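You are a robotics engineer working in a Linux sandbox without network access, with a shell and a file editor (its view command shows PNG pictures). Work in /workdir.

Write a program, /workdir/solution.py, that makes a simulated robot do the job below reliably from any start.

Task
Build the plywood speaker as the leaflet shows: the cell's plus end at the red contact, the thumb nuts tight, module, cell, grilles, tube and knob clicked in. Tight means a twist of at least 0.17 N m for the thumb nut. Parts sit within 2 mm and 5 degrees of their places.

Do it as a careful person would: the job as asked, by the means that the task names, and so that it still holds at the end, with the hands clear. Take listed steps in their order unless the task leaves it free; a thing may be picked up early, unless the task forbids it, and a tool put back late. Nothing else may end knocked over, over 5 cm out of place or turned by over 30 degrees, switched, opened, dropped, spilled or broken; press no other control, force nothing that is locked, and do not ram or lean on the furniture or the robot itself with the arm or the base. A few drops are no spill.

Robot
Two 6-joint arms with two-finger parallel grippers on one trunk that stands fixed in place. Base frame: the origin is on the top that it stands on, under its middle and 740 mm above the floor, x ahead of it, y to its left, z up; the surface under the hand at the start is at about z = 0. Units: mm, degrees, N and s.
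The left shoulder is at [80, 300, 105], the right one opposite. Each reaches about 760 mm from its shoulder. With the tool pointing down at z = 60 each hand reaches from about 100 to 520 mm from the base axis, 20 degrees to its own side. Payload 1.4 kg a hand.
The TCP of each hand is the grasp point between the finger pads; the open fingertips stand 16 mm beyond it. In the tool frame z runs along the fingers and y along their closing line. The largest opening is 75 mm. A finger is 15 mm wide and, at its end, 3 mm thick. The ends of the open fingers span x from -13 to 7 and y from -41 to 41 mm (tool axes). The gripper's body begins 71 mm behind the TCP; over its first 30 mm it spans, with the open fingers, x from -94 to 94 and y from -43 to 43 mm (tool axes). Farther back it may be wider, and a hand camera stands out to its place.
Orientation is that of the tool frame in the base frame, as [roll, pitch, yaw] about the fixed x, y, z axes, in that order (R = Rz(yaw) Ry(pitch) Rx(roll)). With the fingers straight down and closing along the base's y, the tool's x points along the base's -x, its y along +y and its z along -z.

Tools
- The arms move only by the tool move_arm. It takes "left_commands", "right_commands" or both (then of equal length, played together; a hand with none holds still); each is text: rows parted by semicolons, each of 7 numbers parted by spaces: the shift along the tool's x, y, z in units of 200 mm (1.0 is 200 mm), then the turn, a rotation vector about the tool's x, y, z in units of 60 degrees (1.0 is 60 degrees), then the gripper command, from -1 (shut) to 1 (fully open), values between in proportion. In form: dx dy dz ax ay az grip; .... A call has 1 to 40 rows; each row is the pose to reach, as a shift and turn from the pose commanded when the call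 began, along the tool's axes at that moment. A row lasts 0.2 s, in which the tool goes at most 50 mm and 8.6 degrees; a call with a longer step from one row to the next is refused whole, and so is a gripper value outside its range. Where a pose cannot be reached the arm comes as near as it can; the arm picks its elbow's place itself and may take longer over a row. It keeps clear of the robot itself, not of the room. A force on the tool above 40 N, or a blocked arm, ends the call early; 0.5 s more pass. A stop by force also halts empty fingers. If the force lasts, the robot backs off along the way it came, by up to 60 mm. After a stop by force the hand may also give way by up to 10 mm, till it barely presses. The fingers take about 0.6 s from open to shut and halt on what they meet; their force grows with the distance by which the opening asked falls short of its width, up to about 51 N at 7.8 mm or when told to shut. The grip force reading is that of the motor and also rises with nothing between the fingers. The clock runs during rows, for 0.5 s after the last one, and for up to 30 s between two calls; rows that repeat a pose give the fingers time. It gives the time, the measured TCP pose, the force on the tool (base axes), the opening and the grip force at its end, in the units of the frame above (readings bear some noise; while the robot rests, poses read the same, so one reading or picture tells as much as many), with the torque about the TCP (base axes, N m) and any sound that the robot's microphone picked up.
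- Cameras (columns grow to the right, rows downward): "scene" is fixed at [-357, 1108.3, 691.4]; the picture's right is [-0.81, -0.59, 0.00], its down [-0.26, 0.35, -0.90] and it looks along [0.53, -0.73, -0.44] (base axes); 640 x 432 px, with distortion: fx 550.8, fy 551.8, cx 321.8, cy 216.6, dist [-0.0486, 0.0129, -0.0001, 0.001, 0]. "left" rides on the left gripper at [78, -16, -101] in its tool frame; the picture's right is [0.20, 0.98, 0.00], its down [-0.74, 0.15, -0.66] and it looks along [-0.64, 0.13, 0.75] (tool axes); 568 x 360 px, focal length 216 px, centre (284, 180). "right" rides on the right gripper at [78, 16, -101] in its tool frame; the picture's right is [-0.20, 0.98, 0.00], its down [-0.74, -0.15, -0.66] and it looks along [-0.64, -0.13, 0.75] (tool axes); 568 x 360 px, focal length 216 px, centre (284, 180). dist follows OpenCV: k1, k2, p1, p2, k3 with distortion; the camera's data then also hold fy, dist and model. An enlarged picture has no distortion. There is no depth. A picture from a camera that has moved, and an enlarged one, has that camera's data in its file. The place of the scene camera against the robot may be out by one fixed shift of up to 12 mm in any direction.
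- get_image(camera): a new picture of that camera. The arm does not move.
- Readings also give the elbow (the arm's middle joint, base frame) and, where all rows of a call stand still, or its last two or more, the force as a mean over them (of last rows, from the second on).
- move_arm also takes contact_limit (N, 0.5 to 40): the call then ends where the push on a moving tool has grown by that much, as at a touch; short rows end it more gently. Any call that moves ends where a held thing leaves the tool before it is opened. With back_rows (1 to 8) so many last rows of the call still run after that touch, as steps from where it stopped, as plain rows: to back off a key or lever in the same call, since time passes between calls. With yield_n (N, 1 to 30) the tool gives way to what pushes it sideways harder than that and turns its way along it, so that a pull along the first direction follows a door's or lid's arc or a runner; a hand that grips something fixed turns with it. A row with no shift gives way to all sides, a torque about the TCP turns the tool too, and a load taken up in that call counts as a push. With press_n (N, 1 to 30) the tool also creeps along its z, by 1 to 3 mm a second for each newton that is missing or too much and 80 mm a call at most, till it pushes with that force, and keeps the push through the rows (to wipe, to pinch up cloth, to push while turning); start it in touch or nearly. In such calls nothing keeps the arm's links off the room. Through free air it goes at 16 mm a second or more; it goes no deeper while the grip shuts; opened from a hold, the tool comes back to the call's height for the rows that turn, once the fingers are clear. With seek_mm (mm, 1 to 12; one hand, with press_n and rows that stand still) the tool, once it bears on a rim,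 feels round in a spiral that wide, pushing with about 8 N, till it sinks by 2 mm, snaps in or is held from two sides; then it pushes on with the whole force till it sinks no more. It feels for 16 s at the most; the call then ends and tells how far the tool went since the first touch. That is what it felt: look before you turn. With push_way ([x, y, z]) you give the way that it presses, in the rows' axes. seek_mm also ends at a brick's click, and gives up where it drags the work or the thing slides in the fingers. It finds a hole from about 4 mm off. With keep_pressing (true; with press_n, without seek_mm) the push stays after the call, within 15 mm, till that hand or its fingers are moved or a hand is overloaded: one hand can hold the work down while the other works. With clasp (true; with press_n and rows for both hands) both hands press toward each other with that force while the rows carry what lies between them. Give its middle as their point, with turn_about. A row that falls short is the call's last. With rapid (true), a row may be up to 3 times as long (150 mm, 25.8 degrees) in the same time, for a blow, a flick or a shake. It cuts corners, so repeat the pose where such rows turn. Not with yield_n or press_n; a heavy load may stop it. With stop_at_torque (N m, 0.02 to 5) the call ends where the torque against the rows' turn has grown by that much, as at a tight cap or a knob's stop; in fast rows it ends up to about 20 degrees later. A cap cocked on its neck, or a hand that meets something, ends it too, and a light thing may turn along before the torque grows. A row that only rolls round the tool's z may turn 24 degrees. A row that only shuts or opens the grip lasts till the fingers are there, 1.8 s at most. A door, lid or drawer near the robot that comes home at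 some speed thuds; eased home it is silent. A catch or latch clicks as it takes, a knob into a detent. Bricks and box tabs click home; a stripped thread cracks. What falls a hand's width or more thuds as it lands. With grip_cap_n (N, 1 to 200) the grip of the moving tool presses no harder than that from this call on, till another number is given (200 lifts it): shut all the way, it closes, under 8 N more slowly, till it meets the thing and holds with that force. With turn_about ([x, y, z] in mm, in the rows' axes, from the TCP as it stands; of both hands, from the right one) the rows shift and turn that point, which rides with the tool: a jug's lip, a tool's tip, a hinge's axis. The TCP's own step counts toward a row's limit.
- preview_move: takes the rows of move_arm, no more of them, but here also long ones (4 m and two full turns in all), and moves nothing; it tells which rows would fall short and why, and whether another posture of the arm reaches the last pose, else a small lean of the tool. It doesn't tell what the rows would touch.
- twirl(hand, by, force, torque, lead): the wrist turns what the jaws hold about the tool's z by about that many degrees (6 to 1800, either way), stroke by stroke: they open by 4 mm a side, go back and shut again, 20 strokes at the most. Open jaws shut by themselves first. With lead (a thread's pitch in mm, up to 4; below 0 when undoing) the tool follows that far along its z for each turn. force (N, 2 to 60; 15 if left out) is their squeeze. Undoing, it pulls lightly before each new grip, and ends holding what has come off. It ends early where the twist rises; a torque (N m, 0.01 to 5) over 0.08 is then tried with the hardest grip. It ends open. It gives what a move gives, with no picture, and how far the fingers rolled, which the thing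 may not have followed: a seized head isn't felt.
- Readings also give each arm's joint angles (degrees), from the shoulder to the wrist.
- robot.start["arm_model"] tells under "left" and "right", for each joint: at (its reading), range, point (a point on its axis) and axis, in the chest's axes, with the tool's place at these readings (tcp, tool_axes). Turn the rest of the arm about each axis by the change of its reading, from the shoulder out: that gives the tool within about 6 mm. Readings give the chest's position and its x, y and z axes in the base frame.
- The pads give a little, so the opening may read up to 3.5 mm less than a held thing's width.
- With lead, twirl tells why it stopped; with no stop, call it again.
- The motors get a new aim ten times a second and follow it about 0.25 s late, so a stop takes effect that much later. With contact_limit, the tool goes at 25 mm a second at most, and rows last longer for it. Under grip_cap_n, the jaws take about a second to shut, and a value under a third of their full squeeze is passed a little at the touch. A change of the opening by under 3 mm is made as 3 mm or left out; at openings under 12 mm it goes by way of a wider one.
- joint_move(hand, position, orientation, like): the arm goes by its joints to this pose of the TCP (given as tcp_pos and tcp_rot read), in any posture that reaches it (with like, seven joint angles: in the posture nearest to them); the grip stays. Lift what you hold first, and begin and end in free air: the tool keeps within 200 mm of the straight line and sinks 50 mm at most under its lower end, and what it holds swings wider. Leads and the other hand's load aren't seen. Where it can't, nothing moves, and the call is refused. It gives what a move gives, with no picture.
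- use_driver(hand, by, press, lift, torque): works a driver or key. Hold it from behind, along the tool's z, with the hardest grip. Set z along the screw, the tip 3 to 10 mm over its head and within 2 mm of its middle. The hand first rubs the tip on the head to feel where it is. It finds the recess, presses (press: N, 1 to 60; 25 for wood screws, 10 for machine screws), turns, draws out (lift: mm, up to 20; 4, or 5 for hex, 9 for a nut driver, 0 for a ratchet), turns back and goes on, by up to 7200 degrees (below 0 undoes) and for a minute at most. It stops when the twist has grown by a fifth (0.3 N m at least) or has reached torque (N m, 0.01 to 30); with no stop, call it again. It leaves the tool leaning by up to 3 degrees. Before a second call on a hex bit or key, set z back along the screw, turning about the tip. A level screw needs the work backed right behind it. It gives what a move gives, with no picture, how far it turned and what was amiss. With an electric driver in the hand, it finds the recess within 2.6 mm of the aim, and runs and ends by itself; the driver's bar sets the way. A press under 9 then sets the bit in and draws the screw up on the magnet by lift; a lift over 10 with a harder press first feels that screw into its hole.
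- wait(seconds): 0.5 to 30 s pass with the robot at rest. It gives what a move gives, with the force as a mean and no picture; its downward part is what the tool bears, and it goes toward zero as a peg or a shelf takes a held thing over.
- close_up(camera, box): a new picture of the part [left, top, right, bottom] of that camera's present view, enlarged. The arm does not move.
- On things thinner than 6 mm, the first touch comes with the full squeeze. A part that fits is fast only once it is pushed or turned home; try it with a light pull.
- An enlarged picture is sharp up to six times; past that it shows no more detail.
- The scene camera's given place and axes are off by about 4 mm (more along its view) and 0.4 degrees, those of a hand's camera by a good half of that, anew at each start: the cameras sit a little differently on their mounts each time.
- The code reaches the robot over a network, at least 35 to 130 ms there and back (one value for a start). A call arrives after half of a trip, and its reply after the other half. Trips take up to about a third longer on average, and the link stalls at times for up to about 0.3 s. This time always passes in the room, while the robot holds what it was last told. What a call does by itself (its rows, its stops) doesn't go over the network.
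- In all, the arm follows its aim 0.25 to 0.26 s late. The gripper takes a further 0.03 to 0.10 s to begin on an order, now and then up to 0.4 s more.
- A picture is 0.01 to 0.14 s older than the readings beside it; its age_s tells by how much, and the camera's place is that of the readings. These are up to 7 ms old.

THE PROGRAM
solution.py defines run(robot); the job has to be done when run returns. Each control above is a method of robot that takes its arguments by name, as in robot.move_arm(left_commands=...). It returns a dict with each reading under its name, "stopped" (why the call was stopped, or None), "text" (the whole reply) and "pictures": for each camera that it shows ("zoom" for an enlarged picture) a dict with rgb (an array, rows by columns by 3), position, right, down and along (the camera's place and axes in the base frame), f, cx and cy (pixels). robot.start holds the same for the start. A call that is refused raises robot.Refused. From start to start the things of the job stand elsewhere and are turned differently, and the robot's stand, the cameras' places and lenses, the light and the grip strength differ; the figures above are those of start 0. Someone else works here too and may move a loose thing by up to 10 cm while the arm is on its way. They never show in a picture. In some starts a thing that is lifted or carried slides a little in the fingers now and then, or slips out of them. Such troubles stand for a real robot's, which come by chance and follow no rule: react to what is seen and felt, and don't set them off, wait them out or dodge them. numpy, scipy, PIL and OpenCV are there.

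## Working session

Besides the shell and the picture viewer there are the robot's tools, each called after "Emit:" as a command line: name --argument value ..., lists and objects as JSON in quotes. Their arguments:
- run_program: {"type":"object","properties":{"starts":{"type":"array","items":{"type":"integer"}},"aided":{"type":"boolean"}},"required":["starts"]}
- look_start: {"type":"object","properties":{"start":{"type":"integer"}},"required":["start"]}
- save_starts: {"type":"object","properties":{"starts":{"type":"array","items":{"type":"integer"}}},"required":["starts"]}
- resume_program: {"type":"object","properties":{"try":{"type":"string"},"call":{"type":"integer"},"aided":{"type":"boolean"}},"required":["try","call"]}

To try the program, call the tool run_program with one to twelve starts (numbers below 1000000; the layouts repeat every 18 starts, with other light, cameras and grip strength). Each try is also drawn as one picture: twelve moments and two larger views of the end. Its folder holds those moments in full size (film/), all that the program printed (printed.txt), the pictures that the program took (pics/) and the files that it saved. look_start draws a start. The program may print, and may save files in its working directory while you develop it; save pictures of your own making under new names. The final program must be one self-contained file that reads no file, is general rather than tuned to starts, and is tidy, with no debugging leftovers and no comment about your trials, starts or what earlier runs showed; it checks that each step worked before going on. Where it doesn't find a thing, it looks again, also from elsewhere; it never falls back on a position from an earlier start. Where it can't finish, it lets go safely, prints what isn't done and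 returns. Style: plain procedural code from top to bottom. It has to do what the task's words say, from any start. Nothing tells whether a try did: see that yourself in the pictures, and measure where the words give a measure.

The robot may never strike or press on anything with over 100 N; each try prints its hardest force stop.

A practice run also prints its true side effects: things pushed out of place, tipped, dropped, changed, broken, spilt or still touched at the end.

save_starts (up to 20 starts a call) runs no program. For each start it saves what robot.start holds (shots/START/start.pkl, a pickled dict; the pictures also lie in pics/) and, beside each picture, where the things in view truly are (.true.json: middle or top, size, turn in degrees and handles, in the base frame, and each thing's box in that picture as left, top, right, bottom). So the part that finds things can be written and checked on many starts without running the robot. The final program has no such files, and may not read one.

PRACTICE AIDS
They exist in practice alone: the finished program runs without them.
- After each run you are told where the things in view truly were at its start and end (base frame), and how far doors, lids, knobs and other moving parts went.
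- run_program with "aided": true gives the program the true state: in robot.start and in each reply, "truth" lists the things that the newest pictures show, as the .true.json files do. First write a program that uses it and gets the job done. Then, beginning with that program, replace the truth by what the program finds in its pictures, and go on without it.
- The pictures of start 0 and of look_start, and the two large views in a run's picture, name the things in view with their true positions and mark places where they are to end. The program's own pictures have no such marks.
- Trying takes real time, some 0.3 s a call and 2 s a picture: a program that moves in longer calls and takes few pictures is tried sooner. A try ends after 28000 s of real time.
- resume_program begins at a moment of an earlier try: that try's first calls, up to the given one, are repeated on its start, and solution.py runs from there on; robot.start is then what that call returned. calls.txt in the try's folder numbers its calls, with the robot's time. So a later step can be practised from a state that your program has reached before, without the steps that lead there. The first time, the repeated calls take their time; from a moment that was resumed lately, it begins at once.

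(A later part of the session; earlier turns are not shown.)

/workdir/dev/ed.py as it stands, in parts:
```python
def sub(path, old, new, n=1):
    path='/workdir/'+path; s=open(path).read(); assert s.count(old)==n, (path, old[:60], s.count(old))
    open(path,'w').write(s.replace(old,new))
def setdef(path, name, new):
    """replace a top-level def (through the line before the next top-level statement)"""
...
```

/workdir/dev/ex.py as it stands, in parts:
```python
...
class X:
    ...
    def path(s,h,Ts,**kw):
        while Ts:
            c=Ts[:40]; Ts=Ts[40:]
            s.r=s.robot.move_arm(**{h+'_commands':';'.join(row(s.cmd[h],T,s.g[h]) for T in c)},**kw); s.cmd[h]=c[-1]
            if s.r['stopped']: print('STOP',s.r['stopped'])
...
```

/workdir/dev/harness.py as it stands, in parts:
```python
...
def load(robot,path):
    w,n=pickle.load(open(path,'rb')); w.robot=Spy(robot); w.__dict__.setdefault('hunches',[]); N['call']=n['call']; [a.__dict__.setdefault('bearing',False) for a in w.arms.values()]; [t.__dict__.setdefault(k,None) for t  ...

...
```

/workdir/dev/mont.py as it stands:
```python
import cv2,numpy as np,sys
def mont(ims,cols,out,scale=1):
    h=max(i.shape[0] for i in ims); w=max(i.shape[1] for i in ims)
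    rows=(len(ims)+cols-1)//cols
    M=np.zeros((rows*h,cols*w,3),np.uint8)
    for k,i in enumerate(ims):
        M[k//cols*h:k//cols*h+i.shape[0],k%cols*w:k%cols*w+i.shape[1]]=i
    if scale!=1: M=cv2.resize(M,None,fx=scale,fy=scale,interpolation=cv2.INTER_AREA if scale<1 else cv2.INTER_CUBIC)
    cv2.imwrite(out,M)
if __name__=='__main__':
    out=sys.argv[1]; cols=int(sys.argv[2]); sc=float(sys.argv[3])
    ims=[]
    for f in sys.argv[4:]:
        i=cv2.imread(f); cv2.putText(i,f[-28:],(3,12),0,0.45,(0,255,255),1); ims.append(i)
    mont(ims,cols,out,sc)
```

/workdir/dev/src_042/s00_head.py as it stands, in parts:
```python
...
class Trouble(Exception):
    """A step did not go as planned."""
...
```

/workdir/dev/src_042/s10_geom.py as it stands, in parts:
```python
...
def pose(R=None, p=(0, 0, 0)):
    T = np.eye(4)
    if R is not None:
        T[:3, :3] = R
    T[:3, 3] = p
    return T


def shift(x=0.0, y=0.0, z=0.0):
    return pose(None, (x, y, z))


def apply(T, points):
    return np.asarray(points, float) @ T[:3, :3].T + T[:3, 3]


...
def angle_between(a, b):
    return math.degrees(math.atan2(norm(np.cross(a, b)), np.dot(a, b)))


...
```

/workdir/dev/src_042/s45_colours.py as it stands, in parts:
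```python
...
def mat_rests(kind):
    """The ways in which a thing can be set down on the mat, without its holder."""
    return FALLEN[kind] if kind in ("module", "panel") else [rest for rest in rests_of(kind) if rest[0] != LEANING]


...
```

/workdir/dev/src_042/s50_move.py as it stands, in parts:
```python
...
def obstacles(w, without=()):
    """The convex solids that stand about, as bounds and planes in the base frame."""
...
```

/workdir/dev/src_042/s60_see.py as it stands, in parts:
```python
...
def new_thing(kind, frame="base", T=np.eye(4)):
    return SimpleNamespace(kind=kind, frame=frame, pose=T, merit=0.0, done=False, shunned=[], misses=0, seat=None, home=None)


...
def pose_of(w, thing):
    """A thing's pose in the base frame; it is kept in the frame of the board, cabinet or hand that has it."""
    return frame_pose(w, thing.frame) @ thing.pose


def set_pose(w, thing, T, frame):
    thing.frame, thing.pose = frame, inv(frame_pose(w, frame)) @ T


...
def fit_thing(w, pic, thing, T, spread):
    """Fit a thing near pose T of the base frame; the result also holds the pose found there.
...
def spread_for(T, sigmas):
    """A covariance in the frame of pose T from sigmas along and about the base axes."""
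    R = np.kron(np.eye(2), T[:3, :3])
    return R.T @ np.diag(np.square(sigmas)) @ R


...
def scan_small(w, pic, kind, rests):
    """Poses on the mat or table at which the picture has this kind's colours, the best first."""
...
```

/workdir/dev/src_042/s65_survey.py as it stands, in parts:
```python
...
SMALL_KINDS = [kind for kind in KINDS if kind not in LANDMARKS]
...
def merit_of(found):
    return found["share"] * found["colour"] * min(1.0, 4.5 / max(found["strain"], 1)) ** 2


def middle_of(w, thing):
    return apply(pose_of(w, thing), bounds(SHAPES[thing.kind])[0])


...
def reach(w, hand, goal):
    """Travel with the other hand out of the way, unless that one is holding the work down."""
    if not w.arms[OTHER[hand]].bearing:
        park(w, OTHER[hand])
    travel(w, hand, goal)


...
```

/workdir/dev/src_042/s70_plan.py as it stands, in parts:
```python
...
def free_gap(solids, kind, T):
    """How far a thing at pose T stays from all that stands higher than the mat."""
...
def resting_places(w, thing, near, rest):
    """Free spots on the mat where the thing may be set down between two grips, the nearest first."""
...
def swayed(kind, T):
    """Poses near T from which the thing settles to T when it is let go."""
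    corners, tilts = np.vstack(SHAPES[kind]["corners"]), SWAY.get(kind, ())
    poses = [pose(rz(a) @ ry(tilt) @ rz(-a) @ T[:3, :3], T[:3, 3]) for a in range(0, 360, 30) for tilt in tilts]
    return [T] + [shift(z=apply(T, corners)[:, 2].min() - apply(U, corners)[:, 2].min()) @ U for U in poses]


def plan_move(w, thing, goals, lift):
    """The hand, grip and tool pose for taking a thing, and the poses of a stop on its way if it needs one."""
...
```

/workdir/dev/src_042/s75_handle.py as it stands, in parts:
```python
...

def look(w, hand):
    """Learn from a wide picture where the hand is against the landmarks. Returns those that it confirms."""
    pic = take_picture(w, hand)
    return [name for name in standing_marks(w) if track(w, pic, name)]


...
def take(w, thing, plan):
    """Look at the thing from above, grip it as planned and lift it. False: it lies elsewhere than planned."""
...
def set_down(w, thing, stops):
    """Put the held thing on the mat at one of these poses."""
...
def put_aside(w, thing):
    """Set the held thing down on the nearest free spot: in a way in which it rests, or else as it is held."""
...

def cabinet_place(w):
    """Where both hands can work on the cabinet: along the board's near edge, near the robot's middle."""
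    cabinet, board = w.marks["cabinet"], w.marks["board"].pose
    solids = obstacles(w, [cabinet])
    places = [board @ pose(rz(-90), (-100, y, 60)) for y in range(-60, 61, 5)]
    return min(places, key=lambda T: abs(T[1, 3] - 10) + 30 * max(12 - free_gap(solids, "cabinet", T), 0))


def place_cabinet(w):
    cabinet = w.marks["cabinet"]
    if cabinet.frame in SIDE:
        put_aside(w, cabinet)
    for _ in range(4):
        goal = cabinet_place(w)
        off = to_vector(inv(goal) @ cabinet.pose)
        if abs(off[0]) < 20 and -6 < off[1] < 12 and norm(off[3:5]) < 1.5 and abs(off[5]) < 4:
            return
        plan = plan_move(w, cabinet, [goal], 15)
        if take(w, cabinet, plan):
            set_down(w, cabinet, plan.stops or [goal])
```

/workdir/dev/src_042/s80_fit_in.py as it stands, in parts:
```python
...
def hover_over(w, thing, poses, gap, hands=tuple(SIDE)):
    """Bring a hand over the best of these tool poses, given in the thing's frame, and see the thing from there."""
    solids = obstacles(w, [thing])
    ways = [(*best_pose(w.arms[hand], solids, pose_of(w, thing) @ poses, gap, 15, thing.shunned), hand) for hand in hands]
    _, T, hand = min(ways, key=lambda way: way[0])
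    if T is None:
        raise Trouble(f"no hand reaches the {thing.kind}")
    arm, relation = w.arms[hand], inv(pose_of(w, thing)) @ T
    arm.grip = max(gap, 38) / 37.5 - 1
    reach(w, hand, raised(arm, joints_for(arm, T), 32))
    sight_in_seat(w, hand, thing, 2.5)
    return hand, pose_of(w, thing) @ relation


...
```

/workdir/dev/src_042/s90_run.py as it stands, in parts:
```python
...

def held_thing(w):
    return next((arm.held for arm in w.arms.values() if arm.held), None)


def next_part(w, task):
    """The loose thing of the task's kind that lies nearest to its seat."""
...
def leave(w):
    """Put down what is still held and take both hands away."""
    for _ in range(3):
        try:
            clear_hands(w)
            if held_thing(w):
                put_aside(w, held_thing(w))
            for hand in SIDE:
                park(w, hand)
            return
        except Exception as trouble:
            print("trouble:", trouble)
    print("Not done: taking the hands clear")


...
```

```bash
cd /workdir/runs && grep -E -B3 -A1 "held thing left" 042_start69/log.txt | grep -Ev 'fit#' | cut -c1-110; grep -E "FOUND" 042_start69/log.txt | cut -c1-100;  grep -E -B3 "move_arm stopped.*held thing left" 042_start54/log.txt | grep -Ev 'fit#' | cut -c1-100; awk '/^\[61\]/{f=1} /^\[267\]/{f=0} f' 042_start67/log.txt | grep -E "knob|travel" | cut -c1-110 | head -24
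```

```text
[612] open_to 0 gap 20.5 force 56
[614] held (0.0 0.0 4.9) z (0.001 0.001 -1.000) gap 20.5
[615]     ! move_arm stopped in row 8 (right hand): the held thing left the tool; the commanded pose is now th
[617] held_fast False (179.3 -216.5 133.6)
[617] PRINT trouble: stopped in row 8 (right hand): the held thing left the tool; the commanded pose is now th
[620]  travel right (182.7 -213.5 142.7) q (35 -16 114 83 89 -6) miss (0.1 0.5 -0.1 -0.1 -0.1 0.1)
--
[1042] open_to 0 gap 57.5 force 56
[1044] held (-1.7 0.1 8.5) z (-0.310 0.000 -0.951) gap 57.5
[1045]     ! move_arm stopped in row 8 (right hand): the held thing left the tool; the commanded pose is now t
[1045] PRINT trouble: stopped in row 8 (right hand): the held thing left the tool; the commanded pose is now t
[1049]  travel right (429.5 -238.5 140.3) q (9 20 78 68 92 8) miss (-0.1 0.0 -0.1 0.2 -0.2 -0.1)
[630] FOUND nut (181.0 -228.7 26.7) tilt 19 merit 0.72
[1058] FOUND grille (484.5 -297.4 10.0) tilt 0 merit 0.71
[84] open_to 0 gap 16.6 force 51
[86] held (0.0 0.0 10.3) z (-1.000 0.005 0.003) gap 16.6
[87]     ! move_arm stopped in row 6 (left hand): the held thing left the tool; the commanded pose i
--
[109] open_to 0 gap 17.0 force 52
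[111] held (0.6 0.0 10.2) z (-1.000 0.001 -0.009) gap 17.0
[112]     ! move_arm stopped in row 5 (left hand): the held thing left the tool; the commanded pose 
--
[305] settle True tol 0.8 (-0.4 0.3 0.7) (0.0 0.1 0.1)
[306] open_to 0 gap 64.2 force 51
[307]    ! move_arm stopped in row 5 (left hand): the held thing left the tool; the commanded pose i
[62]  travel left (123.2 5.9 138.2) q (77 2 98 65 84 -24) miss (0.2 0.1 0.0 0.1 0.2 0.1)
[68]  fit#15 knob z3.6 e0.45 c0.50 n21 s1.1 d (-1.9 0.2 -0.4) (0.1 0.1 1.5)
[68]  fit#16 knob z3.6 e0.00 c0.50 n0 s0.0 d (-0.0 0.0 0.0) (0.0 0.0 -0.0)
[68]  fit#17 knob z3.6 e0.00 c0.50 n0 s0.0 d (0.0 0.0 -0.0) (0.0 -0.0 -0.0)
[70]  fit#21 knob z3.6 e0.15 c0.50 n11 s1.0 d (1.7 0.8 -1.0) (0.2 -0.4 1.4)
[70]  fit#22 knob z3.6 e0.18 c0.50 n13 s0.7 d (0.1 1.4 -0.1) (-0.0 0.0 0.4)
[72]  fit#26 knob z3.6 e0.19 c0.12 n35 s2.1 d (1.7 -0.4 0.5) (4.5 -3.7 -5.6)
[72]  fit#27 knob z3.6 e0.17 c0.22 n31 s0.9 d (1.7 -1.2 0.1) (0.0 -0.0 -0.8)
[73]  travel left (240.7 369.9 159.9) q (-18 -6 103 83 91 -11) miss (-0.1 0.3 -0.1 -0.0 -0.0 0.1)
[74]  travel right (172.6 -50.5 140.5) q (64 -3 103 66 89 4) miss (-0.2 0.5 -0.5 0.5 -0.4 -0.0)
[80]  fit#34 knob z3.6 e0.31 c0.46 n42 s2.3 d (-2.8 -0.2 -2.6) (-1.8 3.9 -3.1)
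[80]  fit#35 knob z3.6 e0.29 c0.46 n40 s2.1 d (-4.6 0.7 -0.3) (0.0 -0.0 -1.3)
[82]  fit#39 knob z3.6 e0.29 c0.28 n56 s1.0 d (0.4 -2.9 -0.0) (0.2 -0.8 -0.5)
[82]  fit#40 knob z3.6 e0.29 c0.28 n56 s1.7 d (3.9 0.9 0.3) (0.0 -0.0 -0.3)
[84]  fit#44 knob z3.6 e0.35 c0.50 n53 s4.7 d (-5.6 -0.6 -5.5) (-8.9 5.7 7.4)
[84]  fit#45 knob z3.6 e0.41 c0.50 n43 s0.5 d (0.3 0.1 -0.1) (0.2 -0.7 0.3)
[84]  fit#46 knob z3.6 e0.39 c0.50 n41 s0.9 d (-1.5 -0.4 -0.2) (0.0 -0.1 -0.5)
[86]  fit#50 knob z3.6 e0.30 c0.36 n39 s0.9 d (0.5 1.1 0.1) (-1.8 2.5 0.1)
[86]  fit#51 knob z3.6 e0.26 c0.37 n34 s1.0 d (0.8 0.0 -0.0) (-0.1 0.2 0.0)
[87]  travel right (239.4 -371.5 160.4) q (-18 -6 103 84 91 -9) miss (0.1 -0.2 0.1 -0.1 0.8 -0.0)
[89]  travel left (93.3 55.0 106.4) q (65 -27 135 41 54 -47) miss (0.2 -0.5 -0.0 0.5 0.3 -0.2)
[94]  travel left (112.5 86.4 138.5) q (75 -16 114 65 88 -7) miss (0.2 0.1 0.0 0.1 0.0 0.1)
[100]  fit#60 knob z3.6 e0.27 c0.43 n45 s3.1 d (3.2 5.7 -2.3) (-3.2 0.4 6.3)
[100]  fit#61 knob z3.6 e0.24 c0.43 n47 s1.2 d (-0.9 -2.2 0.2) (0.0 -0.0 0.1)
```

```bash
cd /workdir/runs && awk '/^\[61\]/{f=1} /^\[267\]/{f=0} f' 042_start67/log.txt | grep -E "travel" | grep -v "(2[34][0-9]\.[0-9] -*3[67]" | cut -c1-48 | tr '\n' ';'; echo; awk '/===== knob/{f=1} /PLAN knob/{f=0} f' 042_start67/log.txt | grep -E "travel|FOUND" | grep -v "(2[34][0-9]\.[0-9] -*3[67]"| cut -c1-60 | tr '\n' ';'; echo; grep -B3 "FOUND knob" 042_start67/log.txt | cut -c1-100; cat ../dev/t_one.py; cat ../dev/show2.py; sed -n '/^def scan_small/,/^    if main == "wood"/p' ../src/s60_see.py; grep -n '"knob"' ../src/s45_colours.py
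```

```text
[62]  travel left (123.2 5.9 138.2) q (77 2 98 6;[74]  travel right (172.6 -50.5 140.5) q (64 -3 ;[89]  travel left (93.3 55.0 106.4) q (65 -27 13;[94]  travel left (112.5 86.4 138.5) q (75 -16 1;[103]  travel left (112.2 -73.5 135.2) q (82 19 ;[117]  travel right (142.5 -8.2 140.9) q (72 3 9;[130]  travel right (139.3 -173.4 143.0) q (56 -;[139]  travel right (272.2 -2.6 141.6) q (53 17 ;[152]  travel right (260.4 -189.6 139.0) q (28 -;[165]  travel right (124.4 158.4 129.6) q (81 24;[177]  travel left (258.9 234.5 139.9) q (18 -17;[190]  travel left (413.8 43.3 142.0) q (36 36 5;[204]  travel right (139.7 -380.4 144.1) q (-42 ;[211]  travel right (411.1 -188.7 139.9) q (17 1;[216]  travel right (262.4 -369.3 141.4) q (-18 ;[229]  travel left (404.3 224.8 139.7) q (13 14 ;[234]  travel left (135.8 424.7 142.8) q (-57 -1;[246]  travel right (410.4 -369.3 138.9) q (-11 ;[256]  travel left (262.3 403.9 139.0) q (-26 -1;[263]  travel left (406.0 415.4 137.2) q (-17 17;
[1242]  travel left (147.8 58.6 141.1) q (69 -7 106 65 92 7);[1258]  travel right (216.5 2.6 135.7) q (61 12 88 66 89 1) ;[1274]  travel left (124.3 84.4 126.8) q (63 -21 122 60 65 -;[1286] FOUND knob (298.2 -254.7 27.5) tilt 0 merit 0.87;
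[1285]  fit#1000 board z1.0 e0.72 c0.43 n104 s9.9 d (-2.2 -1.9 1.2) (-1.6 0.1 -2.4)
[1286]  fit#1001 knob z3.6 e0.09 c0.19 n18 s0.7 d (1.2 0.5 0.4) (1.3 0.0 -1.4)
[1286]  fit#1002 knob z3.6 e0.09 c0.17 n18 s1.4 d (2.8 -1.0 0.3) (-0.0 -0.0 0.5)
[1286] FOUND knob (298.2 -254.7 27.5) tilt 0 merit 0.87
from lib import *
from truth import truth
import sys
for a in sys.argv[1:]:
    k,kind=a.split(':'); k=int(k); w,views=pickle.load(open(f'/tmp/ws{k}.pkl','rb')); TR=truth(k)
    B=[t for t in TR if t['kind']=='board'][0]; org=np.r_[B['centre'][:2],11]; tr=[t for t in TR if t['kind']==kind]
    w.things=[t for t in w.things if t.kind!=kind]; pics=[p for v in views for p in v.pics[1:]]
    S=find_in(w,pics,kind,KINDS[kind][2])
    print(a,' '.join('%.0f:%.1f'%(min([norm(apply(th.pose,bounds(SHAPES[kind])[0])+org-t['centre']) for t in tr],default=-1),th.merit) for th in S))
from show import *
ims=[]
for a in sys.argv[1:]:
    k,kind,n,cm=a.split(':'); k=int(k)
    w,views=pickle.load(open(f'/tmp/ws{k}.pkl','rb')); TR=truth(k); B=[t for t in TR if t['kind']=='board'][0]; org=np.r_[B['centre'][:2],11]
    pics=[p for v in views for p in v.pics[1:]]; row=[]
    ts=[t for t in TR if t['kind']==kind]
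    if n=='m': ts=[t for t in ts if min([norm(apply(th.pose,bounds(SHAPES[kind])[0])+org-t['centre']) for th in w.things if th.kind==kind],default=99)>12]
    else: ts=[ts[int(n)]]
    for t in ts:
      row=[]
      for p in pics:
        c=apply(w.marks['board'].pose,np.array(t['centre'])-org)
        for m in (None,cm): row.append(crop_at(p,c,cm=m,r=50,out=110))
      row=[r for r in row if r is not None][:10]; ims+=row+[np.zeros((110,110,3),np.uint8)]*(10-len(row))
mont(ims,10,'/workdir/v/a.png')
def scan_small(w, pic, kind, rests):
    """Poses on the mat or table at which the picture has this kind's colours, the best first."""
    shape, main = SHAPES[kind], SHAPES[kind]["patches"][0][0]
    middle, radius = bounds(shape)
    unseen = covered(w, pic, [k for k in SHAPES if k != "board"])
    if main == "wood":
59:    paint_ring("knob", "steel", 0, 6.5, 8)
60:    paint_ring("knob", "steel", 0, 2, 3)
80:    "knob": (1, 0, [(0, 16.5)]),
83:          "driver": [(180, 0)], "grille": [(180, 0)], "knob": [(90, 11), (180, 0)], "panel": [(0, 5)]}
```

```bash
cd /workdir/dev && export OMP_NUM_THREADS=1 && cat t_sv.py | head -20; ls ../shots | tr '\n' ' '; cat truth.py | head -12; sed -n 20,58p ../src/s45_colours.py | grep -n "knob\|def \|\"\"\"" ; sed -n 56,60p ../src/s45_colours.py
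```

```text
# full offline survey on runs/017 views
from lib import *
from truth import truth
import sys
for a in sys.argv[1:]:
    k=int(a); w,views=pickle.load(open(sorted(glob.glob(f'/workdir/runs/*_start{k}/views.pkl'))[-1],'rb')); TR=truth(k); t0=time.time()
    study_views(w,views); w.surveyed=True; t1=time.time()
    B=[t for t in TR if t['kind']=='board'][0]; org=np.r_[B['centre'][:2],11]; s=''
    for n in('cabinet','panel'):
        t=[t for t in TR if t['kind']==n][0]; T=inv(w.marks['board'].pose)@w.marks[n].pose
        s+=' %s %.0f/%.0f'%(n[:3],norm((T[:3,3]+org-t['centre'])[:2]),wrap(heading(T[:3,0])-t['yaw']))
    pics=[p for v in views for p in v.pics[1:]]; ALL=[]
    for kinds in (SMALL_KINDS[:5],SMALL_KINDS[5:]):
        S=[th for kind in kinds for th in find_in(w,pics,kind,KINDS[kind][2])]; adopt(w,S); ALL+=S
    for kind in SMALL_KINDS:
        out=[]; rej=0; tr=[t for t in TR if t['kind']==kind]
        for th in [t for t in ALL if t.kind==kind]:
            c=apply(th.pose,bounds(SHAPES[kind])[0]); ok=any(th is t for t in w.things)
            d=min([norm(c+org-t['centre']) for t in tr],default=-1)
            if ok or (not rej and not overlaps(w,th) and th.merit>-.3): out.append('%s%.0f:%.1f'%('('*(not ok),d,th.merit)); rej+=not ok
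0 1 10 11 12 13 14 15 16 17 2 3 4 5 6 7 8 9 import json,numpy as np
NAME={'speaker cabinet':'cabinet','speaker front panel':'panel','partition':'partition','loudspeaker driver':'driver','amplifier module':'module','rechargeable cell':'cell','thumb nut':'nut','grille':'grille','round knob':'knob','bass tube':'tube','project board':'board'}
def truth(k):
    out=[]
    for c in('scene','left','right'):
        for t in json.load(open(f'/workdir/shots/{k%18}/pics/000_{c}.true.json'))['things']:
            if t['name'] in NAME and not any(o['kind']==NAME[t['name']] and np.abs(np.subtract(o['centre'],t['centre'])).max()<3 for o in out): out.append(dict(t,kind=NAME[t['name']]))
    if not any(o['kind']=='board' for o in out):
        p=[o for o in out if o['kind']=='panel'][0]; out.append(dict(p,kind='board',centre=[p['centre'][0]-70,p['centre'][1],12]))
    return out
if __name__=='__main__':
    for k in range(18):
1:def paint_parts():
    paint_ring("tube", "red", 0, 12.5, 12)
    paint_ring("tube", "red", -3.5, 14.5, 10, 0)
    paint_ring("tube", "red", -16, 11, 10, 0)
    paint_ring("knob", "steel", 0, 6.5, 8)
    paint_ring("knob", "steel", 0, 2, 3)
```

```bash
cd /workdir/dev && export OMP_NUM_THREADS=1 && python t_sv.py 67 | cut -c1-260 && python t_one.py 67:knob && python show2.py 67:knob:0:steel
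```

```text
67 15+124s  cab 1/0 pan 0/0 mod 1:0.2| cel 1:0.8| tub 5:1.0| nut 1:1.2 1:0.7 1:0.5 1:0.5| par 4:0.5 MISS| dri 0:1.2 0:0.3 (428:0.0| gri 0:1.7 1:1.4| kno (291:-0.3 MISS|
67:knob 1:1.1 495:-0.3 291:-0.3 169:-1.4 573:-1.5 101:-2.4 313:-2.6
```

View /workdir/v/a.png

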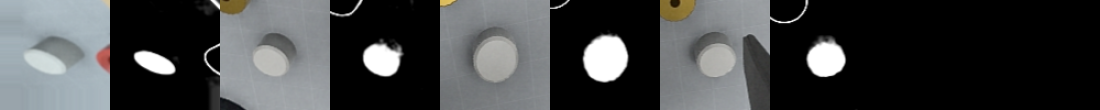

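```bash
cd /workdir/dev && export OMP_NUM_THREADS=1 && awk '/^\[152\]/{f=1} /^\[165\]/{f=0} f' ../runs/042_start67/log.txt | grep knob | cut -c1-100; sed -n '/^def overlaps/,/^def find_in/p' ../src/s65_survey.py; sed -n '/^def evidence_for/,/^def overlaps/p;/^def merit_of/,/^$/p;/^def support/,/^$/p' ../src/*.py | head -50; grep -n "^SMALL_KINDS" ../src/*.py; cat > /tmp/t.py <<'E'
from lib import *
w,views=pickle.load(open('/tmp/ws67.pkl','rb')); pics=[p for v in views for p in v.pics[1:]]
all_=w.things
for name,keep in(('five',SMALL_KINDS[:5]),('all',SMALL_KINDS)):
    w.things=[t for t in all_ if t.kind in keep and t.kind!='knob']
    for i,p in enumerate(pics):
        S=scan_small(w,p,'knob',KINDS['knob'][2]); r=[k for k,T in enumerate(S) if norm(T[:2,3]-[298,-254])<8]
        if r:
            th=new_thing('knob'); T=S[r[0]]; fd=fit_thing(w,p,th,T,spread_for(T,[4,4,1.5,2.5,2.5,8])); print(name,i,len(S),r,'%.2f %.2f %d'%(fd['share'],merit_of(fd),fd['count']))
E
PYTHONPATH=. python /tmp/t.py
```

```text
[158]  fit#155 knob z3.6 e0.36 c0.06 n66 s2.6 d (4.2 -4.3 0.3) (0.3 0.5 -2.7)
[158]  fit#156 knob z3.6 e0.38 c0.07 n69 s2.4 d (5.3 0.9 0.3) (-0.0 -0.1 0.2)
[160]  fit#160 knob z3.6 e0.33 c0.14 n65 s4.2 d (1.6 11.1 2.2) (-3.7 3.8 4.4)
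[160]  fit#161 knob z3.6 e0.31 c0.01 n59 s1.9 d (3.1 2.3 0.2) (-0.0 0.0 1.7)
[162]  fit#165 knob z3.6 e0.38 c0.25 n65 s4.2 d (8.2 3.1 5.6) (-0.4 0.2 3.4)
[162]  fit#166 knob z3.6 e0.38 c0.50 n64 s2.5 d (0.8 -0.6 0.0) (-0.0 -0.0 4.4)
[164]  fit#170 knob z3.6 e0.11 c0.74 n20 s1.1 d (-2.2 -1.0 -0.2) (-1.2 1.9 -0.0)
[164]  fit#171 knob z3.6 e0.11 c0.75 n19 s0.8 d (1.9 0.2 0.1) (0.0 -0.1 -0.0)
def overlaps(w, thing):
    """Whether a thing would have its middle inside a known thing."""
    others = [t for t in w.things if t is not thing and t.kind != "board"]
    return any((planes[:, :3] @ apply(inv(pose_of(w, t)), middle_of(w, thing)) + planes[:, 3]).max() < 3
               for t in others for planes in SHAPES[t.kind]["solids"])


def evidence_for(w, pics, thing):
    """What all the pictures that should show the thing say for it (above 0) or against it."""
    T, shape, total = pose_of(w, thing), SHAPES[thing.kind], 0.0
    for pic in pics:
        guess = inv(pic["camera"]) @ T
        shown = len(visible_edges(pic, shape, guess, blockers(w, pic, shape, guess, thing))[0])
        if shown > 40:
            found = fit_thing(w, pic, thing, T, spread_for(T, [2.5, 2.5, 1.5, 1.5, 1.5, 3]))
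            total += min(shown / 120, 1) * (merit_of(found) - 0.52)
    return total


def headings(kind, T):
    """Pose T and, for a squat thing on its side, whose colours hardly tell which way it points, turns of it."""
    middle = apply(T, bounds(SHAPES[kind])[0])
    squat = kind not in ("cell", "partition") and abs(T[2, 2]) < 0.7
    return [pose(rz(a), middle) @ shift(*-middle) @ T for a in ((0, -18, 18, -36, 36) if squat else (0,))]


def find_in(w, pics, kind, rests):
def support(found):
    """How many more edges speak for a fit than against it."""
    return found["count"] * (1 - 0.45 / max(found["share"], 0.01))

def merit_of(found):
    return found["share"] * found["colour"] * min(1.0, 4.5 / max(found["strain"], 1)) ** 2

def evidence_for(w, pics, thing):
    """What all the pictures that should show the thing say for it (above 0) or against it."""
    T, shape, total = pose_of(w, thing), SHAPES[thing.kind], 0.0
    for pic in pics:
        guess = inv(pic["camera"]) @ T
        shown = len(visible_edges(pic, shape, guess, blockers(w, pic, shape, guess, thing))[0])
        if shown > 40:
            found = fit_thing(w, pic, thing, T, spread_for(T, [2.5, 2.5, 1.5, 1.5, 1.5, 3]))
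            total += min(shown / 120, 1) * (merit_of(found) - 0.52)
    return total


def headings(kind, T):
    """Pose T and, for a squat thing on its side, whose colours hardly tell which way it points, turns of it."""
    middle = apply(T, bounds(SHAPES[kind])[0])
    squat = kind not in ("cell", "partition") and abs(T[2, 2]) < 0.7
    return [pose(rz(a), middle) @ shift(*-middle) @ T for a in ((0, -18, 18, -36, 36) if squat else (0,))]


def find_in(w, pics, kind, rests):
    """Things of this kind that the pictures show and that are not yet known, the surest first."""
    sightings, distinct = [], []
    for pic in pics:
        for T in scan_small(w, pic, kind, rests):
            thing = new_thing(kind)
            found = max((fit_thing(w, pic, thing, U, spread_for(U, [4, 4, 1.5, 2.5, 2.5, 8])) for U in headings(kind, T)), key=merit_of)
            set_pose(w, thing, found["pose"], "board")
            sightings.append((merit_of(found) * min(found["count"], 250) ** 0.3, thing))
    for _, thing in sorted(sightings, key=lambda sighting: -sighting[0]):
        gaps = [norm(middle_of(w, thing) - middle_of(w, other)) for other in distinct]
        if min(gaps, default=99) > 5 and sum(gap < 20 for gap in gaps) < 2 and len(distinct) < KINDS[kind][0] * 2 + 5:
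            distinct.append(thing)
            thing.merit = evidence_for(w, pics, thing)
    return sorted(distinct, key=lambda thing: -thing.merit)


def adopt(w, sightings):
    """Take on the surest sightings, as far as things of their kinds are missing; the others stay as hunches."""
    for thing in sorted(sightings, key=lambda thing: -thing.merit):
        known = sum(other.kind == thing.kind for other in w.things)
        if thing.merit > 0.05 and known < KINDS[thing.kind][0] and not overlaps(w, thing):
            set_pose(w, thing, at_ease(w, thing, pose_of(w, thing)), "board")
            w.things.append(thing)
../src/s65_survey.py:4:SMALL_KINDS = [kind for kind in KINDS if kind not in LANDMARKS]Traceback (most recent call last):
  File "/tmp/t.py", line 1, in <module>
    from lib import *
  File "/workdir/dev/lib.py", line 3, in <module>
    for _f in sorted(glob.glob('/workdir/src/s*.py')): exec(compile(open(_f).read(),_f,'exec'))
                                                       ~~~~^^^^^^^^^^^^^^^^^^^^^^^^^^^^^^^^^^^^
  File "/workdir/src/s00_head.py", line 6, in <module>
    import cv2
ModuleNotFoundError: No module named 'cv2'
```

```bash
cd /workdir/dev && export OMP_NUM_THREADS=1 && sed -i '1i import sys; sys.path.insert(0,"/workdir/dev")' /tmp/t.py && python /tmp/t.py; cat >> /tmp/t2.py <<'E'
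E
sed -n '/^def covered/,/^def scan_large/p' ../src/s60_see.py | head -50
```

```text
five 0 7 [0] 0.79 0.79 142
five 12 1 [0] 0.83 0.83 162
five 21 4 [0] 0.76 0.76 148
five 23 4 [0] 0.74 0.74 145
all 0 7 [0] 0.79 0.79 142
all 12 1 [0] 0.83 0.83 162
all 21 4 [0] 0.76 0.76 148
all 23 4 [0] 0.74 0.74 145
def covered(w, pic, kinds):
    """A mask of what the gripper and the known things of these kinds cover in the picture."""
    mask = np.zeros(pic["rgb"].shape[:2], np.uint8)
    placed = [pic["fingers"][:2]]
    placed += [(SHAPES[t.kind], inv(pic["camera"]) @ pose_of(w, t)) for t in w.things if t.kind in kinds]
    for shape, T in placed:
        for corners in shape["corners"]:
            seen = apply(T, corners)
            if seen[:, 2].max() > 20:
                outline = np.clip(project(pic, seen), -20000, 20000).astype(np.int32)
                cv2.fillConvexPoly(mask, cv2.convexHull(outline), 1)
    return cv2.dilate(mask, np.ones((5, 5), np.uint8))


def blot(pic, mask, points, radius):
    """Mark in the mask what lies within so many mm of these points of the base frame."""
    for point in apply(inv(pic["camera"]), points):
        cv2.circle(mask, project(pic, point).clip(-999, 1999).astype(int), int(radius * pic["f"] / max(point[2], 60)), 1, -1)


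def look_up(pic, image, seen):
    """The image's values at points of the camera's frame; -1 outside the picture."""
    uv = project(pic, seen).astype(np.float32)
    flat = np.round(uv).astype(np.int32)
    inside = (flat >= 0).all(-1) & (flat < image.shape[::-1]).all(-1)
    return np.where(inside, image[flat[..., 1] * inside, flat[..., 0] * inside], -1)


def colour_votes(pic, shape, maps, R, places):
    """For the shape turned by R at each place: its patches' summed match, and how many show and should."""
    origins = apply(inv(pic["camera"]), places).astype(np.float32)
    R = (pic["camera"][:3, :3].T @ R).astype(np.float32)
    votes = np.zeros((3, len(places)))
    for colour, points, normals in shape["patches"]:
        values = look_up(pic, maps[colour], origins[:, None] + points.astype(np.float32) @ R.T)
        facing = origins @ (normals @ R.T).T < -0.25 * norm(origins, axis=1, keepdims=True)
        votes += [(facing * values.clip(0, 1)).sum(1), (facing & (values >= 0)).sum(1), facing.sum(1)]
    return votes


def masked_maps(pic, shape, unseen):
    return {colour: np.where(unseen, -1, colour_map(pic, colour)) for colour, _, _ in shape["patches"]}


def ground_grid(w, area, step):
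    places = np.mgrid[area[0]:area[1]:step, area[2]:area[3]:step].reshape(2, -1).T
    return np.c_[places, ground_height(w, places)]


def scan_large(w, pics, kind):
```

```bash
cd /workdir/dev && export OMP_NUM_THREADS=1 && cat > /tmp/t.py <<'E'
import sys; sys.path.insert(0,"/workdir/dev")
from lib import *
w,views=pickle.load(open('/tmp/ws67.pkl','rb'))
th=new_thing('knob'); set_pose(w,th,shift(298,-254.7,27.5),'board')
for t in w.things:
    T=pose_of(w,t); print(t.kind,np.round(T[:3,3]),round(angle_between(T[:3,2],[0,0,1])),[round(float((pl[:, :3] @ apply(inv(T), middle_of(w, th)) + pl[:, 3]).max())) for pl in SHAPES[t.kind]["solids"]])
print([(t.kind,np.round(pose_of(w,t)[:3,3]),round(t.merit,1)) for t in w.hunches if t.kind=='knob'])
E
python /tmp/t.py;  grep -E "^\[54\] " ../runs/042_start67/log.txt | cut -c1-80
```

```text
board [287.  22.  11.] 0 [9, 471, 531, 466, 550, 550, 550, 550, 590, 590, 590, 144, 125, 102, 71, 458, 58]
panel [357.  22.  26.] 0 [142]
cabinet [207.  22.  71.] 0 [413, 400, 198, 157, 142, 264, 142, 406, 311, 142, 142, 240, 394, 315, 394, 315, 148, 227, 148, 227]
nut [ 260. -272.   26.] 0 [19, 31, 3, 36]
tube [ 300. -187.   41.] 0 [52, 56]
cell [176. 316.  21.] 90 [540]
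nut [ 228. -178.   26.] 0 [67, 93, 11, 98]
partition [284. 280.  57.] 0 [532]
nut [ 168. -144.   26.] 0 [116, 159, 20, 164]
nut [ 205. -240.   26.] 0 [59, 84, 9, 89]
module [176. 226.  21.] 0 [458, 475, 491, 492, 476, 473]
grille [ 373. -304.   21.] 0 [60]
grille [ 381. -195.   21.] 0 [72]
driver [395. 222.  45.] 0 [461, 451, 471]
driver [423. 399.  34.] 0 [639, 619, 649]
[('knob', array([ 298., -253.,   28.]), 1.1), ('knob', array([117., -25.,  28.]), -0.3), ('knob', array([ 451., -106.,   17.]), -0.9), ('knob', array([ 451., -323.,   17.]), -1.4), ('knob', array([450., 300.,  16.]), -1.5), ('knob', array([ 340., -344.,   16.]), -2.4), ('knob', array([451.,  21.,  16.]), -2.6)]
[54] board (287.1 22.3 11.0) yaw 0.1 tilt 0.0 merit 0.0
[54] panel (357.1 22.2 26.0) yaw -89.8 tilt 0.1 merit 0.0
[54] cabinet (206.6 21.8 70.7) yaw -89.8 tilt 0.4 merit 0.0
[54] nut (260.0 -272.1 26.0) yaw 0.0 tilt 0.0 merit 1.2
[54] tube (299.7 -187.0 41.0) yaw -0.0 tilt 0.0 merit 1.0
[54] cell (175.9 316.3 21.0) yaw -0.1 tilt 90.0 merit 0.8
[54] nut (227.5 -177.8 26.0) yaw 0.0 tilt 0.0 merit 0.7
[54] partition (283.8 279.5 56.7) yaw 91.6 tilt 0.0 merit 0.5
[54] nut (168.5 -144.0 26.0) yaw 0.0 tilt 0.0 merit 0.5
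[54] nut (204.7 -240.1 26.0) yaw -0.0 tilt 0.0 merit 0.5
[54] module (176.0 226.2 21.0) yaw -89.7 tilt 0.0 merit 0.2
[54] grille (372.8 -304.3 21.0) yaw -0.0 tilt 0.0 merit 1.7
[54] grille (381.3 -195.5 21.0) yaw 0.0 tilt 0.0 merit 1.4
[54] driver (395.1 222.5 45.0) yaw -0.0 tilt 0.0 merit 1.2
[54] driver (423.5 398.7 34.0) yaw -0.0 tilt 0.0 merit 0.3
[54] SAVED survey call 54 t 42.9
```

```bash
cd /workdir && sed -n 1,62p src/s40_shapes.py; grep -n '"nut"' src/s40_shapes.py; sed -n '/^def obstacles/,/^def hand_points/p' src/s50_move.py
```

```text
# ---------------------------------------------------------------- the parts' shapes

def cabinet_shape(closed):
    """Origin in the middle of the rim; +x points to the red contact, +y to the cell's side."""
    s = new_shape()
    add_rectangle(s, -135, 135, -52, 52, 0, 3)
    add_rectangle(s, -135, 135, -52, 52, -52, 8)
    for a, b in CORNERS:
        add_line(s, (135 * a, 52 * b, -52), (135 * a, 52 * b, 0), 4)
        add_round(s, 5 * closed, 2.45, 13, 2.45, 123 * a, 40 * b)
    if closed:
        add_box(s, (-135, 135), (-52, 52), (-52, 5), edges=False)
        add_round(s, 5, 3, 16.5, 3, 0, -24, 1)
        add_panel_face(s, 5)
        return s
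    add_box(s, (-135, 135), (-52, 52), (-52, -45.8), edges=False)
    add_box(s, (-12.8, 12.8), (-16, -10), (-45.7, -22.3), edges=False)
    add_rectangle(s, -12.8, 12.8, -16, -10, -22.3, 2)
    for a in (-1, 1):
        add_box(s, (-135, 135), (46 * a, 52 * a), (-52, 0), edges=False)
        add_box(s, (129 * a, 135 * a), (-52, 52), (-52, 0), edges=False)
        for z, step in ((0, 3), (-45.7, 8)):
            add_line(s, (-116, 46 * a, z), (116, 46 * a, z), step)
            add_line(s, (129 * a, -33, z), (129 * a, 33, z), step)
        add_box(s, (34.4 * a, 36.5 * a), (12, 32), (-45.7, -26), edges=False)
        add_rectangle(s, 34.4 * a, 36.5 * a, 12, 32, -26, 2)
        for y in (12, 32):
            add_line(s, (35.4 * a, y, -45.7), (35.4 * a, y, -26), 3)
        add_circle(s, 19 * a, -34, -22, 3.5)
    for a, b in CORNERS:
        add_box(s, (117 * a, 129 * a), (34 * b, 46 * b), (-45.7, -0.2), edges=False)
        for end in ((117 * a, 46 * b, -0.2), (129 * a, 34 * b, -0.2), (117 * a, 34 * b, -45.7)):
            add_line(s, (117 * a, 34 * b, -0.2), end, 3)
        add_box(s, (38 * a, 50 * a), (41.6 * b, 46 * b), (-45.7, -1.2), edges=False)
        for x0, x1 in ((37.5, 39.7), (48.3, 50.5)):
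            add_rectangle(s, x0 * a, x1 * a, 41.4 * b, 46 * b, -1, 2)
    return s


def add_panel_face(s, z):
    for a in (-1, 1):
        add_line(s, (-131, 52 * a, z), (131, 52 * a, z))
        add_line(s, (135 * a, -48, z), (135 * a, 48, z))
        add_circle(s, 84 * a, 0, z, 22.4)
    add_circle(s, 0, 22, z, 11.3)
    add_circle(s, 0, -24, z, 4.1, 1.5)


def panel_shape():
    s = new_shape()
    add_box(s, (-135, 135), (-52, 52), (-5, 0), edges=False)
    add_panel_face(s, 0)
    add_rectangle(s, -135, 135, -52, 52, -5, 5)
    for a, b in CORNERS:
        add_circle(s, 123 * a, 40 * b, 0, 2.75, 1.2)
    return s


def turned_shape(outline, circles, step):
    """A round part from its outline and its circles, both as (z, radius), with the origin in its top."""
    s = new_shape()
    for upper, lower in zip(outline, outline[1:]):
143:    "nut": turned_shape([(0, 10.3), (-0.8, 11), (-9.3, 11), (-10, 6), (-15, 6)],
def obstacles(w, without=()):
    """The convex solids that stand about, as bounds and planes in the base frame."""
    placed = [(SURROUNDINGS, np.eye(4))]
    placed += [(BESIDE_BOARD, w.marks["board"].pose)] if w.surveyed else [(UNSEEN, np.eye(4))]
    placed += [(SHAPES[thing.kind], pose_of(w, thing)) for thing in w.things
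               if thing.frame not in SIDE and not any(thing is other for other in without)]
    solids = []
    for shape, T in placed:
        for planes, corners in zip(shape["solids"], shape["corners"]):
            corners = apply(T, corners)
            solids.append((corners.min(0), corners.max(0), planes @ inv(T)))
    return solids


def hand_points(gap):
```

```bash
cd /workdir && grep -n "def add_solid\|def add_hull" -A10 src/*.py | cut -d- -f3- | head -24; grep -n "solids" src/s30_fit.py | head
```

```text
src/s30_fit.py:32:def add_solid(shape, corners):
    planes = np.unique(np.round(ConvexHull(corners).equations, 5), axis=0)
    shape["solids"].append(planes)
    shape["corners"].append(np.array(corners, float))


def add_box(shape, xs, ys, zs, edges=True, step=3.0):
    add_solid(shape, [(x, y, z) for x in xs for y in ys for z in zs])
    if edges:
        for z in zs:
            add_rectangle(shape, *xs, *ys, z, step)
4:    """A shape is a set of edge samples, of round bodies, of convex solids and of coloured patches."""
5:    return {"points": np.zeros((0, 3)), "tangents": np.zeros((0, 3)), "rounds": [], "solids": [], "corners": [],
34:    shape["solids"].append(planes)
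57:def hidden(solids, eye, points, margin):
58:    """Which points lie behind or inside one of the solids, each grown by margin."""
59:    if not solids:
61:    planes = np.vstack(solids)
62:    starts = np.cumsum([0] + [len(s) for s in solids[:-1]])
95:    keep[keep] = ~hidden(shape["solids"], eye, points[keep], -0.12)
97:        keep[keep] = ~hidden(other["solids"], inv(U)[:3, 3], apply(inv(U), seen[keep]), margin)
```

```bash
cd /workdir && sed -n 58,72p src/s40_shapes.py; sed -n 138,151p src/s40_shapes.py; grep -n "^def add_round" -A12 src/s30_fit.py | cut -d- -f2-
```

```text
def turned_shape(outline, circles, step):
    """A round part from its outline and its circles, both as (z, radius), with the origin in its top."""
    s = new_shape()
    for upper, lower in zip(outline, outline[1:]):
        if upper[0] != lower[0]:
            add_round(s, *lower, *upper, step=step)
    for z, radius in circles:
        add_circle(s, 0, 0, z, radius, step)
    return s


def module_shape():
    """Origin in the top of the circuit board, under the shaft."""
    s = new_shape()
    "speaker": cabinet_shape(True),
    "panel": panel_shape(),
    "module": module_shape(),
    "partition": partition_shape(),
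    "cell": turned_shape([(30.5, 9.1), (-32.3, 9.1)], [(30.5, 9.1), (14, 9.1), (-32.3, 9.1)], 1.0),
    "nut": turned_shape([(0, 10.3), (-0.8, 11), (-9.3, 11), (-10, 6), (-15, 6)],
                        [(0, 10.3), (0, 2.75), (-9.3, 11), (-15, 6), (-15, 2.75)], 1.0),
    "driver": turned_shape([(0, 25.9), (-5.9, 25.9), (-5.9, 21), (-22, 16), (-34, 16)],
                           [(0, 25.9), (-5.9, 25.9), (0, 22.3), (-0.4, 18.9), (-22, 16), (-34, 16)], 2.0),
    "grille": turned_shape([(0, 29.5), (-10, 29.5)],
                           [(0, 29.5), (0, 29.45), (-9.7, 29.5), (0, 26.6), (0, 22.4), (0, 15.2), (0, 9.6)], 2.0),
    "tube": turned_shape([(0, 15), (-7, 15), (-7, 11.2), (-30, 11.2)], [(0, 15), (-7, 15), (0, 8.9)], 1.0),
    "knob": turned_shape([(0, 9.5), (-1.5, 11), (-16.5, 11)], [(0, 9.5), (-1.5, 11), (-16.5, 11)], 1.0),
}
48:def add_round(shape, z0, r0, z1, r1, x=0.0, y=0.0, step=2.0, outline=True):
    """A cylinder or cone about a vertical axis, seen by its outline."""
    a = np.linspace(0, 2 * np.pi, 20, endpoint=False)
    add_solid(shape, np.vstack([np.c_[x + r * np.cos(a), y + r * np.sin(a), z + 0 * a]
                                for z, r in ((z0, r0), (z1, r1))]))
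    if outline:
        shape["rounds"].append((x, y, z0, r0, z1, r1, step))


def hidden(solids, eye, points, margin):
    """Which points lie behind or inside one of the solids, each grown by margin."""
    if not solids:
        return np.zeros(len(points), bool)
```

```bash
cd /workdir/dev && export OMP_NUM_THREADS=1 && cat > /tmp/e.py <<'E'
import sys; sys.path.insert(0,'/workdir/dev')
from ed import *
S='src/'
sub(S+'s40_shapes.py','(-9.3, 11), (-10, 6), (-15, 6)]','(-9.3, 11), (-9.3, 6), (-15, 6)]')
sub(S+'s80_fit_in.py','pose_of(w, thing) @ poses, gap, 15, thing.shunned)','pose_of(w, thing) @ poses, gap, 3, thing.shunned)')
setdef(S+'s75_handle.py','cabinet_place','''def cabinet_place(w, ignored=()):
    """Where both hands can work on the cabinet: along the board's near edge, near the robot's middle."""
    cabinet, board = w.marks["cabinet"], w.marks["board"].pose
    solids = obstacles(w, [cabinet, *ignored])
    places = [board @ pose(rz(-90), (-100, y, 60)) for y in range(-60, 61, 5)]
    return min(places, key=lambda T: abs(T[1, 3] - 10) + 30 * max(12 - free_gap(solids, "cabinet", T), 0))


def make_room(w):
    """Move the nuts that keep the cabinet so far to one side that its far studs would be hard to reach."""
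    nuts = [thing for thing in w.things if thing.kind == "nut"]
    goal = cabinet_place(w, nuts)
    for nut in nuts:
        here = middle_of(w, nut)
        if (np.abs(apply(inv(goal), here)[:2]) < [160, 77]).all() and abs(cabinet_place(w)[1, 3]) > max(70, abs(goal[1, 3]) + 10):
            stop = next(T for T in resting_places(w, nut, here, mat_rests("nut")[0]) if T[0, 3] > goal[0, 3] + 85)
            plan = plan_move(w, nut, [stop], 10)
            if not take(w, nut, plan):
                raise Trouble("the nut lies elsewhere than it seemed")
            set_down(w, nut, plan.stops or swayed("nut", stop))
''')
sub(S+'s75_handle.py','''    if cabinet.frame in SIDE:
        put_aside(w, cabinet)
''','''    if held_thing(w):
        put_aside(w, held_thing(w))
    make_room(w)
''')
sub(S+'s90_run.py','''def held_thing(w):
    return next((arm.held for arm in w.arms.values() if arm.held), None)


''','')
sub(S+'s75_handle.py','''def look(w, hand):''','''def held_thing(w):
    return next((arm.held for arm in w.arms.values() if arm.held), None)


def look(w, hand):''')
E
python /tmp/e.py; tail -12 ../src/s75_handle.py; cat > /tmp/t.py <<'E'
import sys; sys.path.insert(0,"/workdir/dev")
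from lib import *
for d in sorted(glob.glob('/workdir/runs/04[012]_start*/state_00.pkl')):
    w,n=pickle.load(open(d,'rb')); nuts=[t for t in w.things if t.kind=='nut']; k=int(d.split('start')[1].split('/')[0])
    print(k%18,np.round(cabinet_place(w)[:2,3]),np.round(cabinet_place(w,nuts)[1,3]),end=' | ')
E
python /tmp/t.py
```

```text
    cabinet = w.marks["cabinet"]
    if held_thing(w):
        put_aside(w, held_thing(w))
    make_room(w)
    for _ in range(4):
        goal = cabinet_place(w)
        off = to_vector(inv(goal) @ cabinet.pose)
        if abs(off[0]) < 20 and -6 < off[1] < 12 and norm(off[3:5]) < 1.5 and abs(off[5]) < 4:
            return
        plan = plan_move(w, cabinet, [goal], 15)
        if take(w, cabinet, plan):
            set_down(w, cabinet, plan.stops or [goal])
1 [187.  10.] 10.0 | 3 [232.  -0.] -0.0 | 6 [233. -44.] -44.0 | 7 [241.   6.] 6.0 | 8 [185.  38.] 8.0 | 12 [238.  17.] 12.0 | 14 [247.   5.] 5.0 | 15 [192.  28.] 8.0 | 0 [247. 132.] 67.0 | 1 [186.  10.] 10.0 | 2 [189.  15.] 10.0 | 3 [231.  -1.] -1.0 | 7 [241.   5.] 5.0 | 9 [243.  82.] 12.0 | 10 [190.  35.] 10.0 | 11 [230.  11.] 11.0 | 12 [238.  18.] 8.0 | 0 [248. 130.] 70.0 | 1 [186.  10.] 10.0 | 4 [242.   4.] 4.0 | 5 [233.  62.] 12.0 | 13 [187.  27.] 12.0 | 15 [193.  28.] 8.0 | 16 [233.  11.] 11.0 | 17 [192.  11.] 11.0 | 
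```

```bash
cd /workdir/dev && export OMP_NUM_THREADS=1 && sed -n '/^def board_shape/,/return/p' ../src/s40_shapes.py; python - <<'E'
from ed import *
sub('src/s75_handle.py','for y in range(-60, 61, 5)]','for y in range(-45, 61, 5)]')
sub('src/s75_handle.py','> max(70, abs(goal','> max(95, abs(goal')
E
sed -n '/^def partition_shape/,/return/p' ../src/s40_shapes.py; grep -n '"partition"' ../src/s45_colours.py; sed -n '/^def rise/,/^def settle/p' ../src/s50_move.py; sed -n '/^def blockers/,/^def /p' ../src/s60_see.py | head -16
```

```text
def board_shape():
    """The project board with its fixed holders; origin in the middle of the mat, x away from the robot."""
    s = new_shape()
    add_box(s, (-160, 160), (-360, 360), (-11, -1), edges=False)
    add_rectangle(s, -156, 156, -356, 356, 0, 5)
    add_rectangle(s, -159.7, 159.7, -359.3, 359.3, -1, 7)
    for y in (200, 260):
        add_box(s, (-50, 50), (y - 6.4, y + 6.4), (0, 11), step=4)
    for y in (200, 285):
        add_round(s, 0, 21, 7.4, 21, 108, y, 3)
        add_circle(s, 108, y, 7.4, 21, 3)
        add_circle(s, 108, y, 7.4, 16.6, 3)
    for y in (275, 315):
        for xs, height in (((-121, -99), 2), ((-121.5, -119), 11), ((-101, -98.5), 11)):
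            add_box(s, xs, (y - 2.5, y + 2.5), (0, height), edges=False)
    for x, y in ((-115, -200), (-115, -255), (-60, -200), (-60, -255)):
        add_round(s, 0, 2.2, 5, 1.5, x, y, outline=False)
    add_box(s, (-126, -94), (181, 229), (0, 8), edges=False)
    add_box(s, (-4.3, 24.3), (-219.3, -190.7), (0, 9.4), step=4)
    return s
def partition_shape():
    s = new_shape()
    add_box(s, (-1.93, 1.93), (-45.2, 45.2), (-45.7, 0), step=2)
    return s
31:        paint("partition", "wood", [(2 * side, y, z) for y in (-41, -20, 0, 20, 41) for z in (-5, -19, -33)], (side, 0, 0))
32:    paint("partition", "wood", [(0, y, 0) for y in (-42, -20, 0, 20, 42)])
77:    "partition": (2, 180, [(0, 45.7)]),
82:FALLEN = {"module": [(0, 2), (16, 4.7)], "tube": [(81, 16), (180, 0)], "nut": [(90, 10.8), (180, 0)], "partition": [(90, 2)],
def rise(w, hand, height, pace=25.0):
    arm = w.arms[hand]
    glide(w, hand, [raised(arm, arm.q, height)], pace)
    if not arm.sure:
        resync(w, hand)


def travel(w, hand, goal):
    """Go to these joint angles, up and over whatever stands between."""
    arm, solids = w.arms[hand], obstacles(w)
    points = carried_points(arm)
    if not arm.sure:
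        resync(w, hand)
    levels = [true_tool(arm, q)[2, 3] for q in (arm.q, goal)]
    choices = []
    for level in np.arange(min(levels), max(levels) + 150, 14):
        a, b = (raised(arm, q, level - z) if level > z + 3 else q for q, z in zip((arm.q, goal), levels))
        way = np.linspace(a, b, int(np.abs(b - a).max() / 2.5) + 3)
        gaps = clearances(solids, np.array([true_tool(arm, q) for q in way]), points)
        own = [own_gap(hand, q, points) for q in way]
        needed = min(16, 2 + 0.25 * norm(true_tool(arm, a)[:2, 3] - true_tool(arm, b)[:2, 3]) + 0.2 * abs(a[5] - b[5]))
        choices.append((min(gaps.min() - needed, 0) + 0.2 * min(min(own) - min(own[0], own[-1], 8), 0), a, b))
        if choices[-1][0] == 0:
            break
    _, a, b = max(choices, key=lambda choice: choice[0])
    way = [q for q, skip in ((a, a is arm.q), (b, b is goal), (goal, False)) if not skip]
    glide(w, hand, way, 38 if arm.held is None else 30)


def settle(w, hand, T, tolerance, point=(0, 0, 10), levers=(0.6, 0.6, 0.5)):
def blockers(w, pic, shape, T, thing=None):
    """The fingers and the other things that may hide a shape at pose T in the camera's frame."""
    to_camera, found = inv(pic["camera"]), [pic["fingers"]]
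    middle, radius = bounds(shape)
    target = apply(T, middle)
    for other in w.things:
        U = to_camera @ pose_of(w, other)
        centre, size = bounds(SHAPES[other.kind])
        centre = apply(U, centre)
        cone = sum(math.degrees(math.asin(min(1, r / norm(c)))) for r, c in ((radius, target), (size, centre)))
        if other is not thing and angle_between(centre, target) < cone:
            found.append((SHAPES[other.kind], U, -0.6 if other.kind in ("board", "speaker") else 0.3))
    return found


def colour_share(pic, shape, T, hiders):
```

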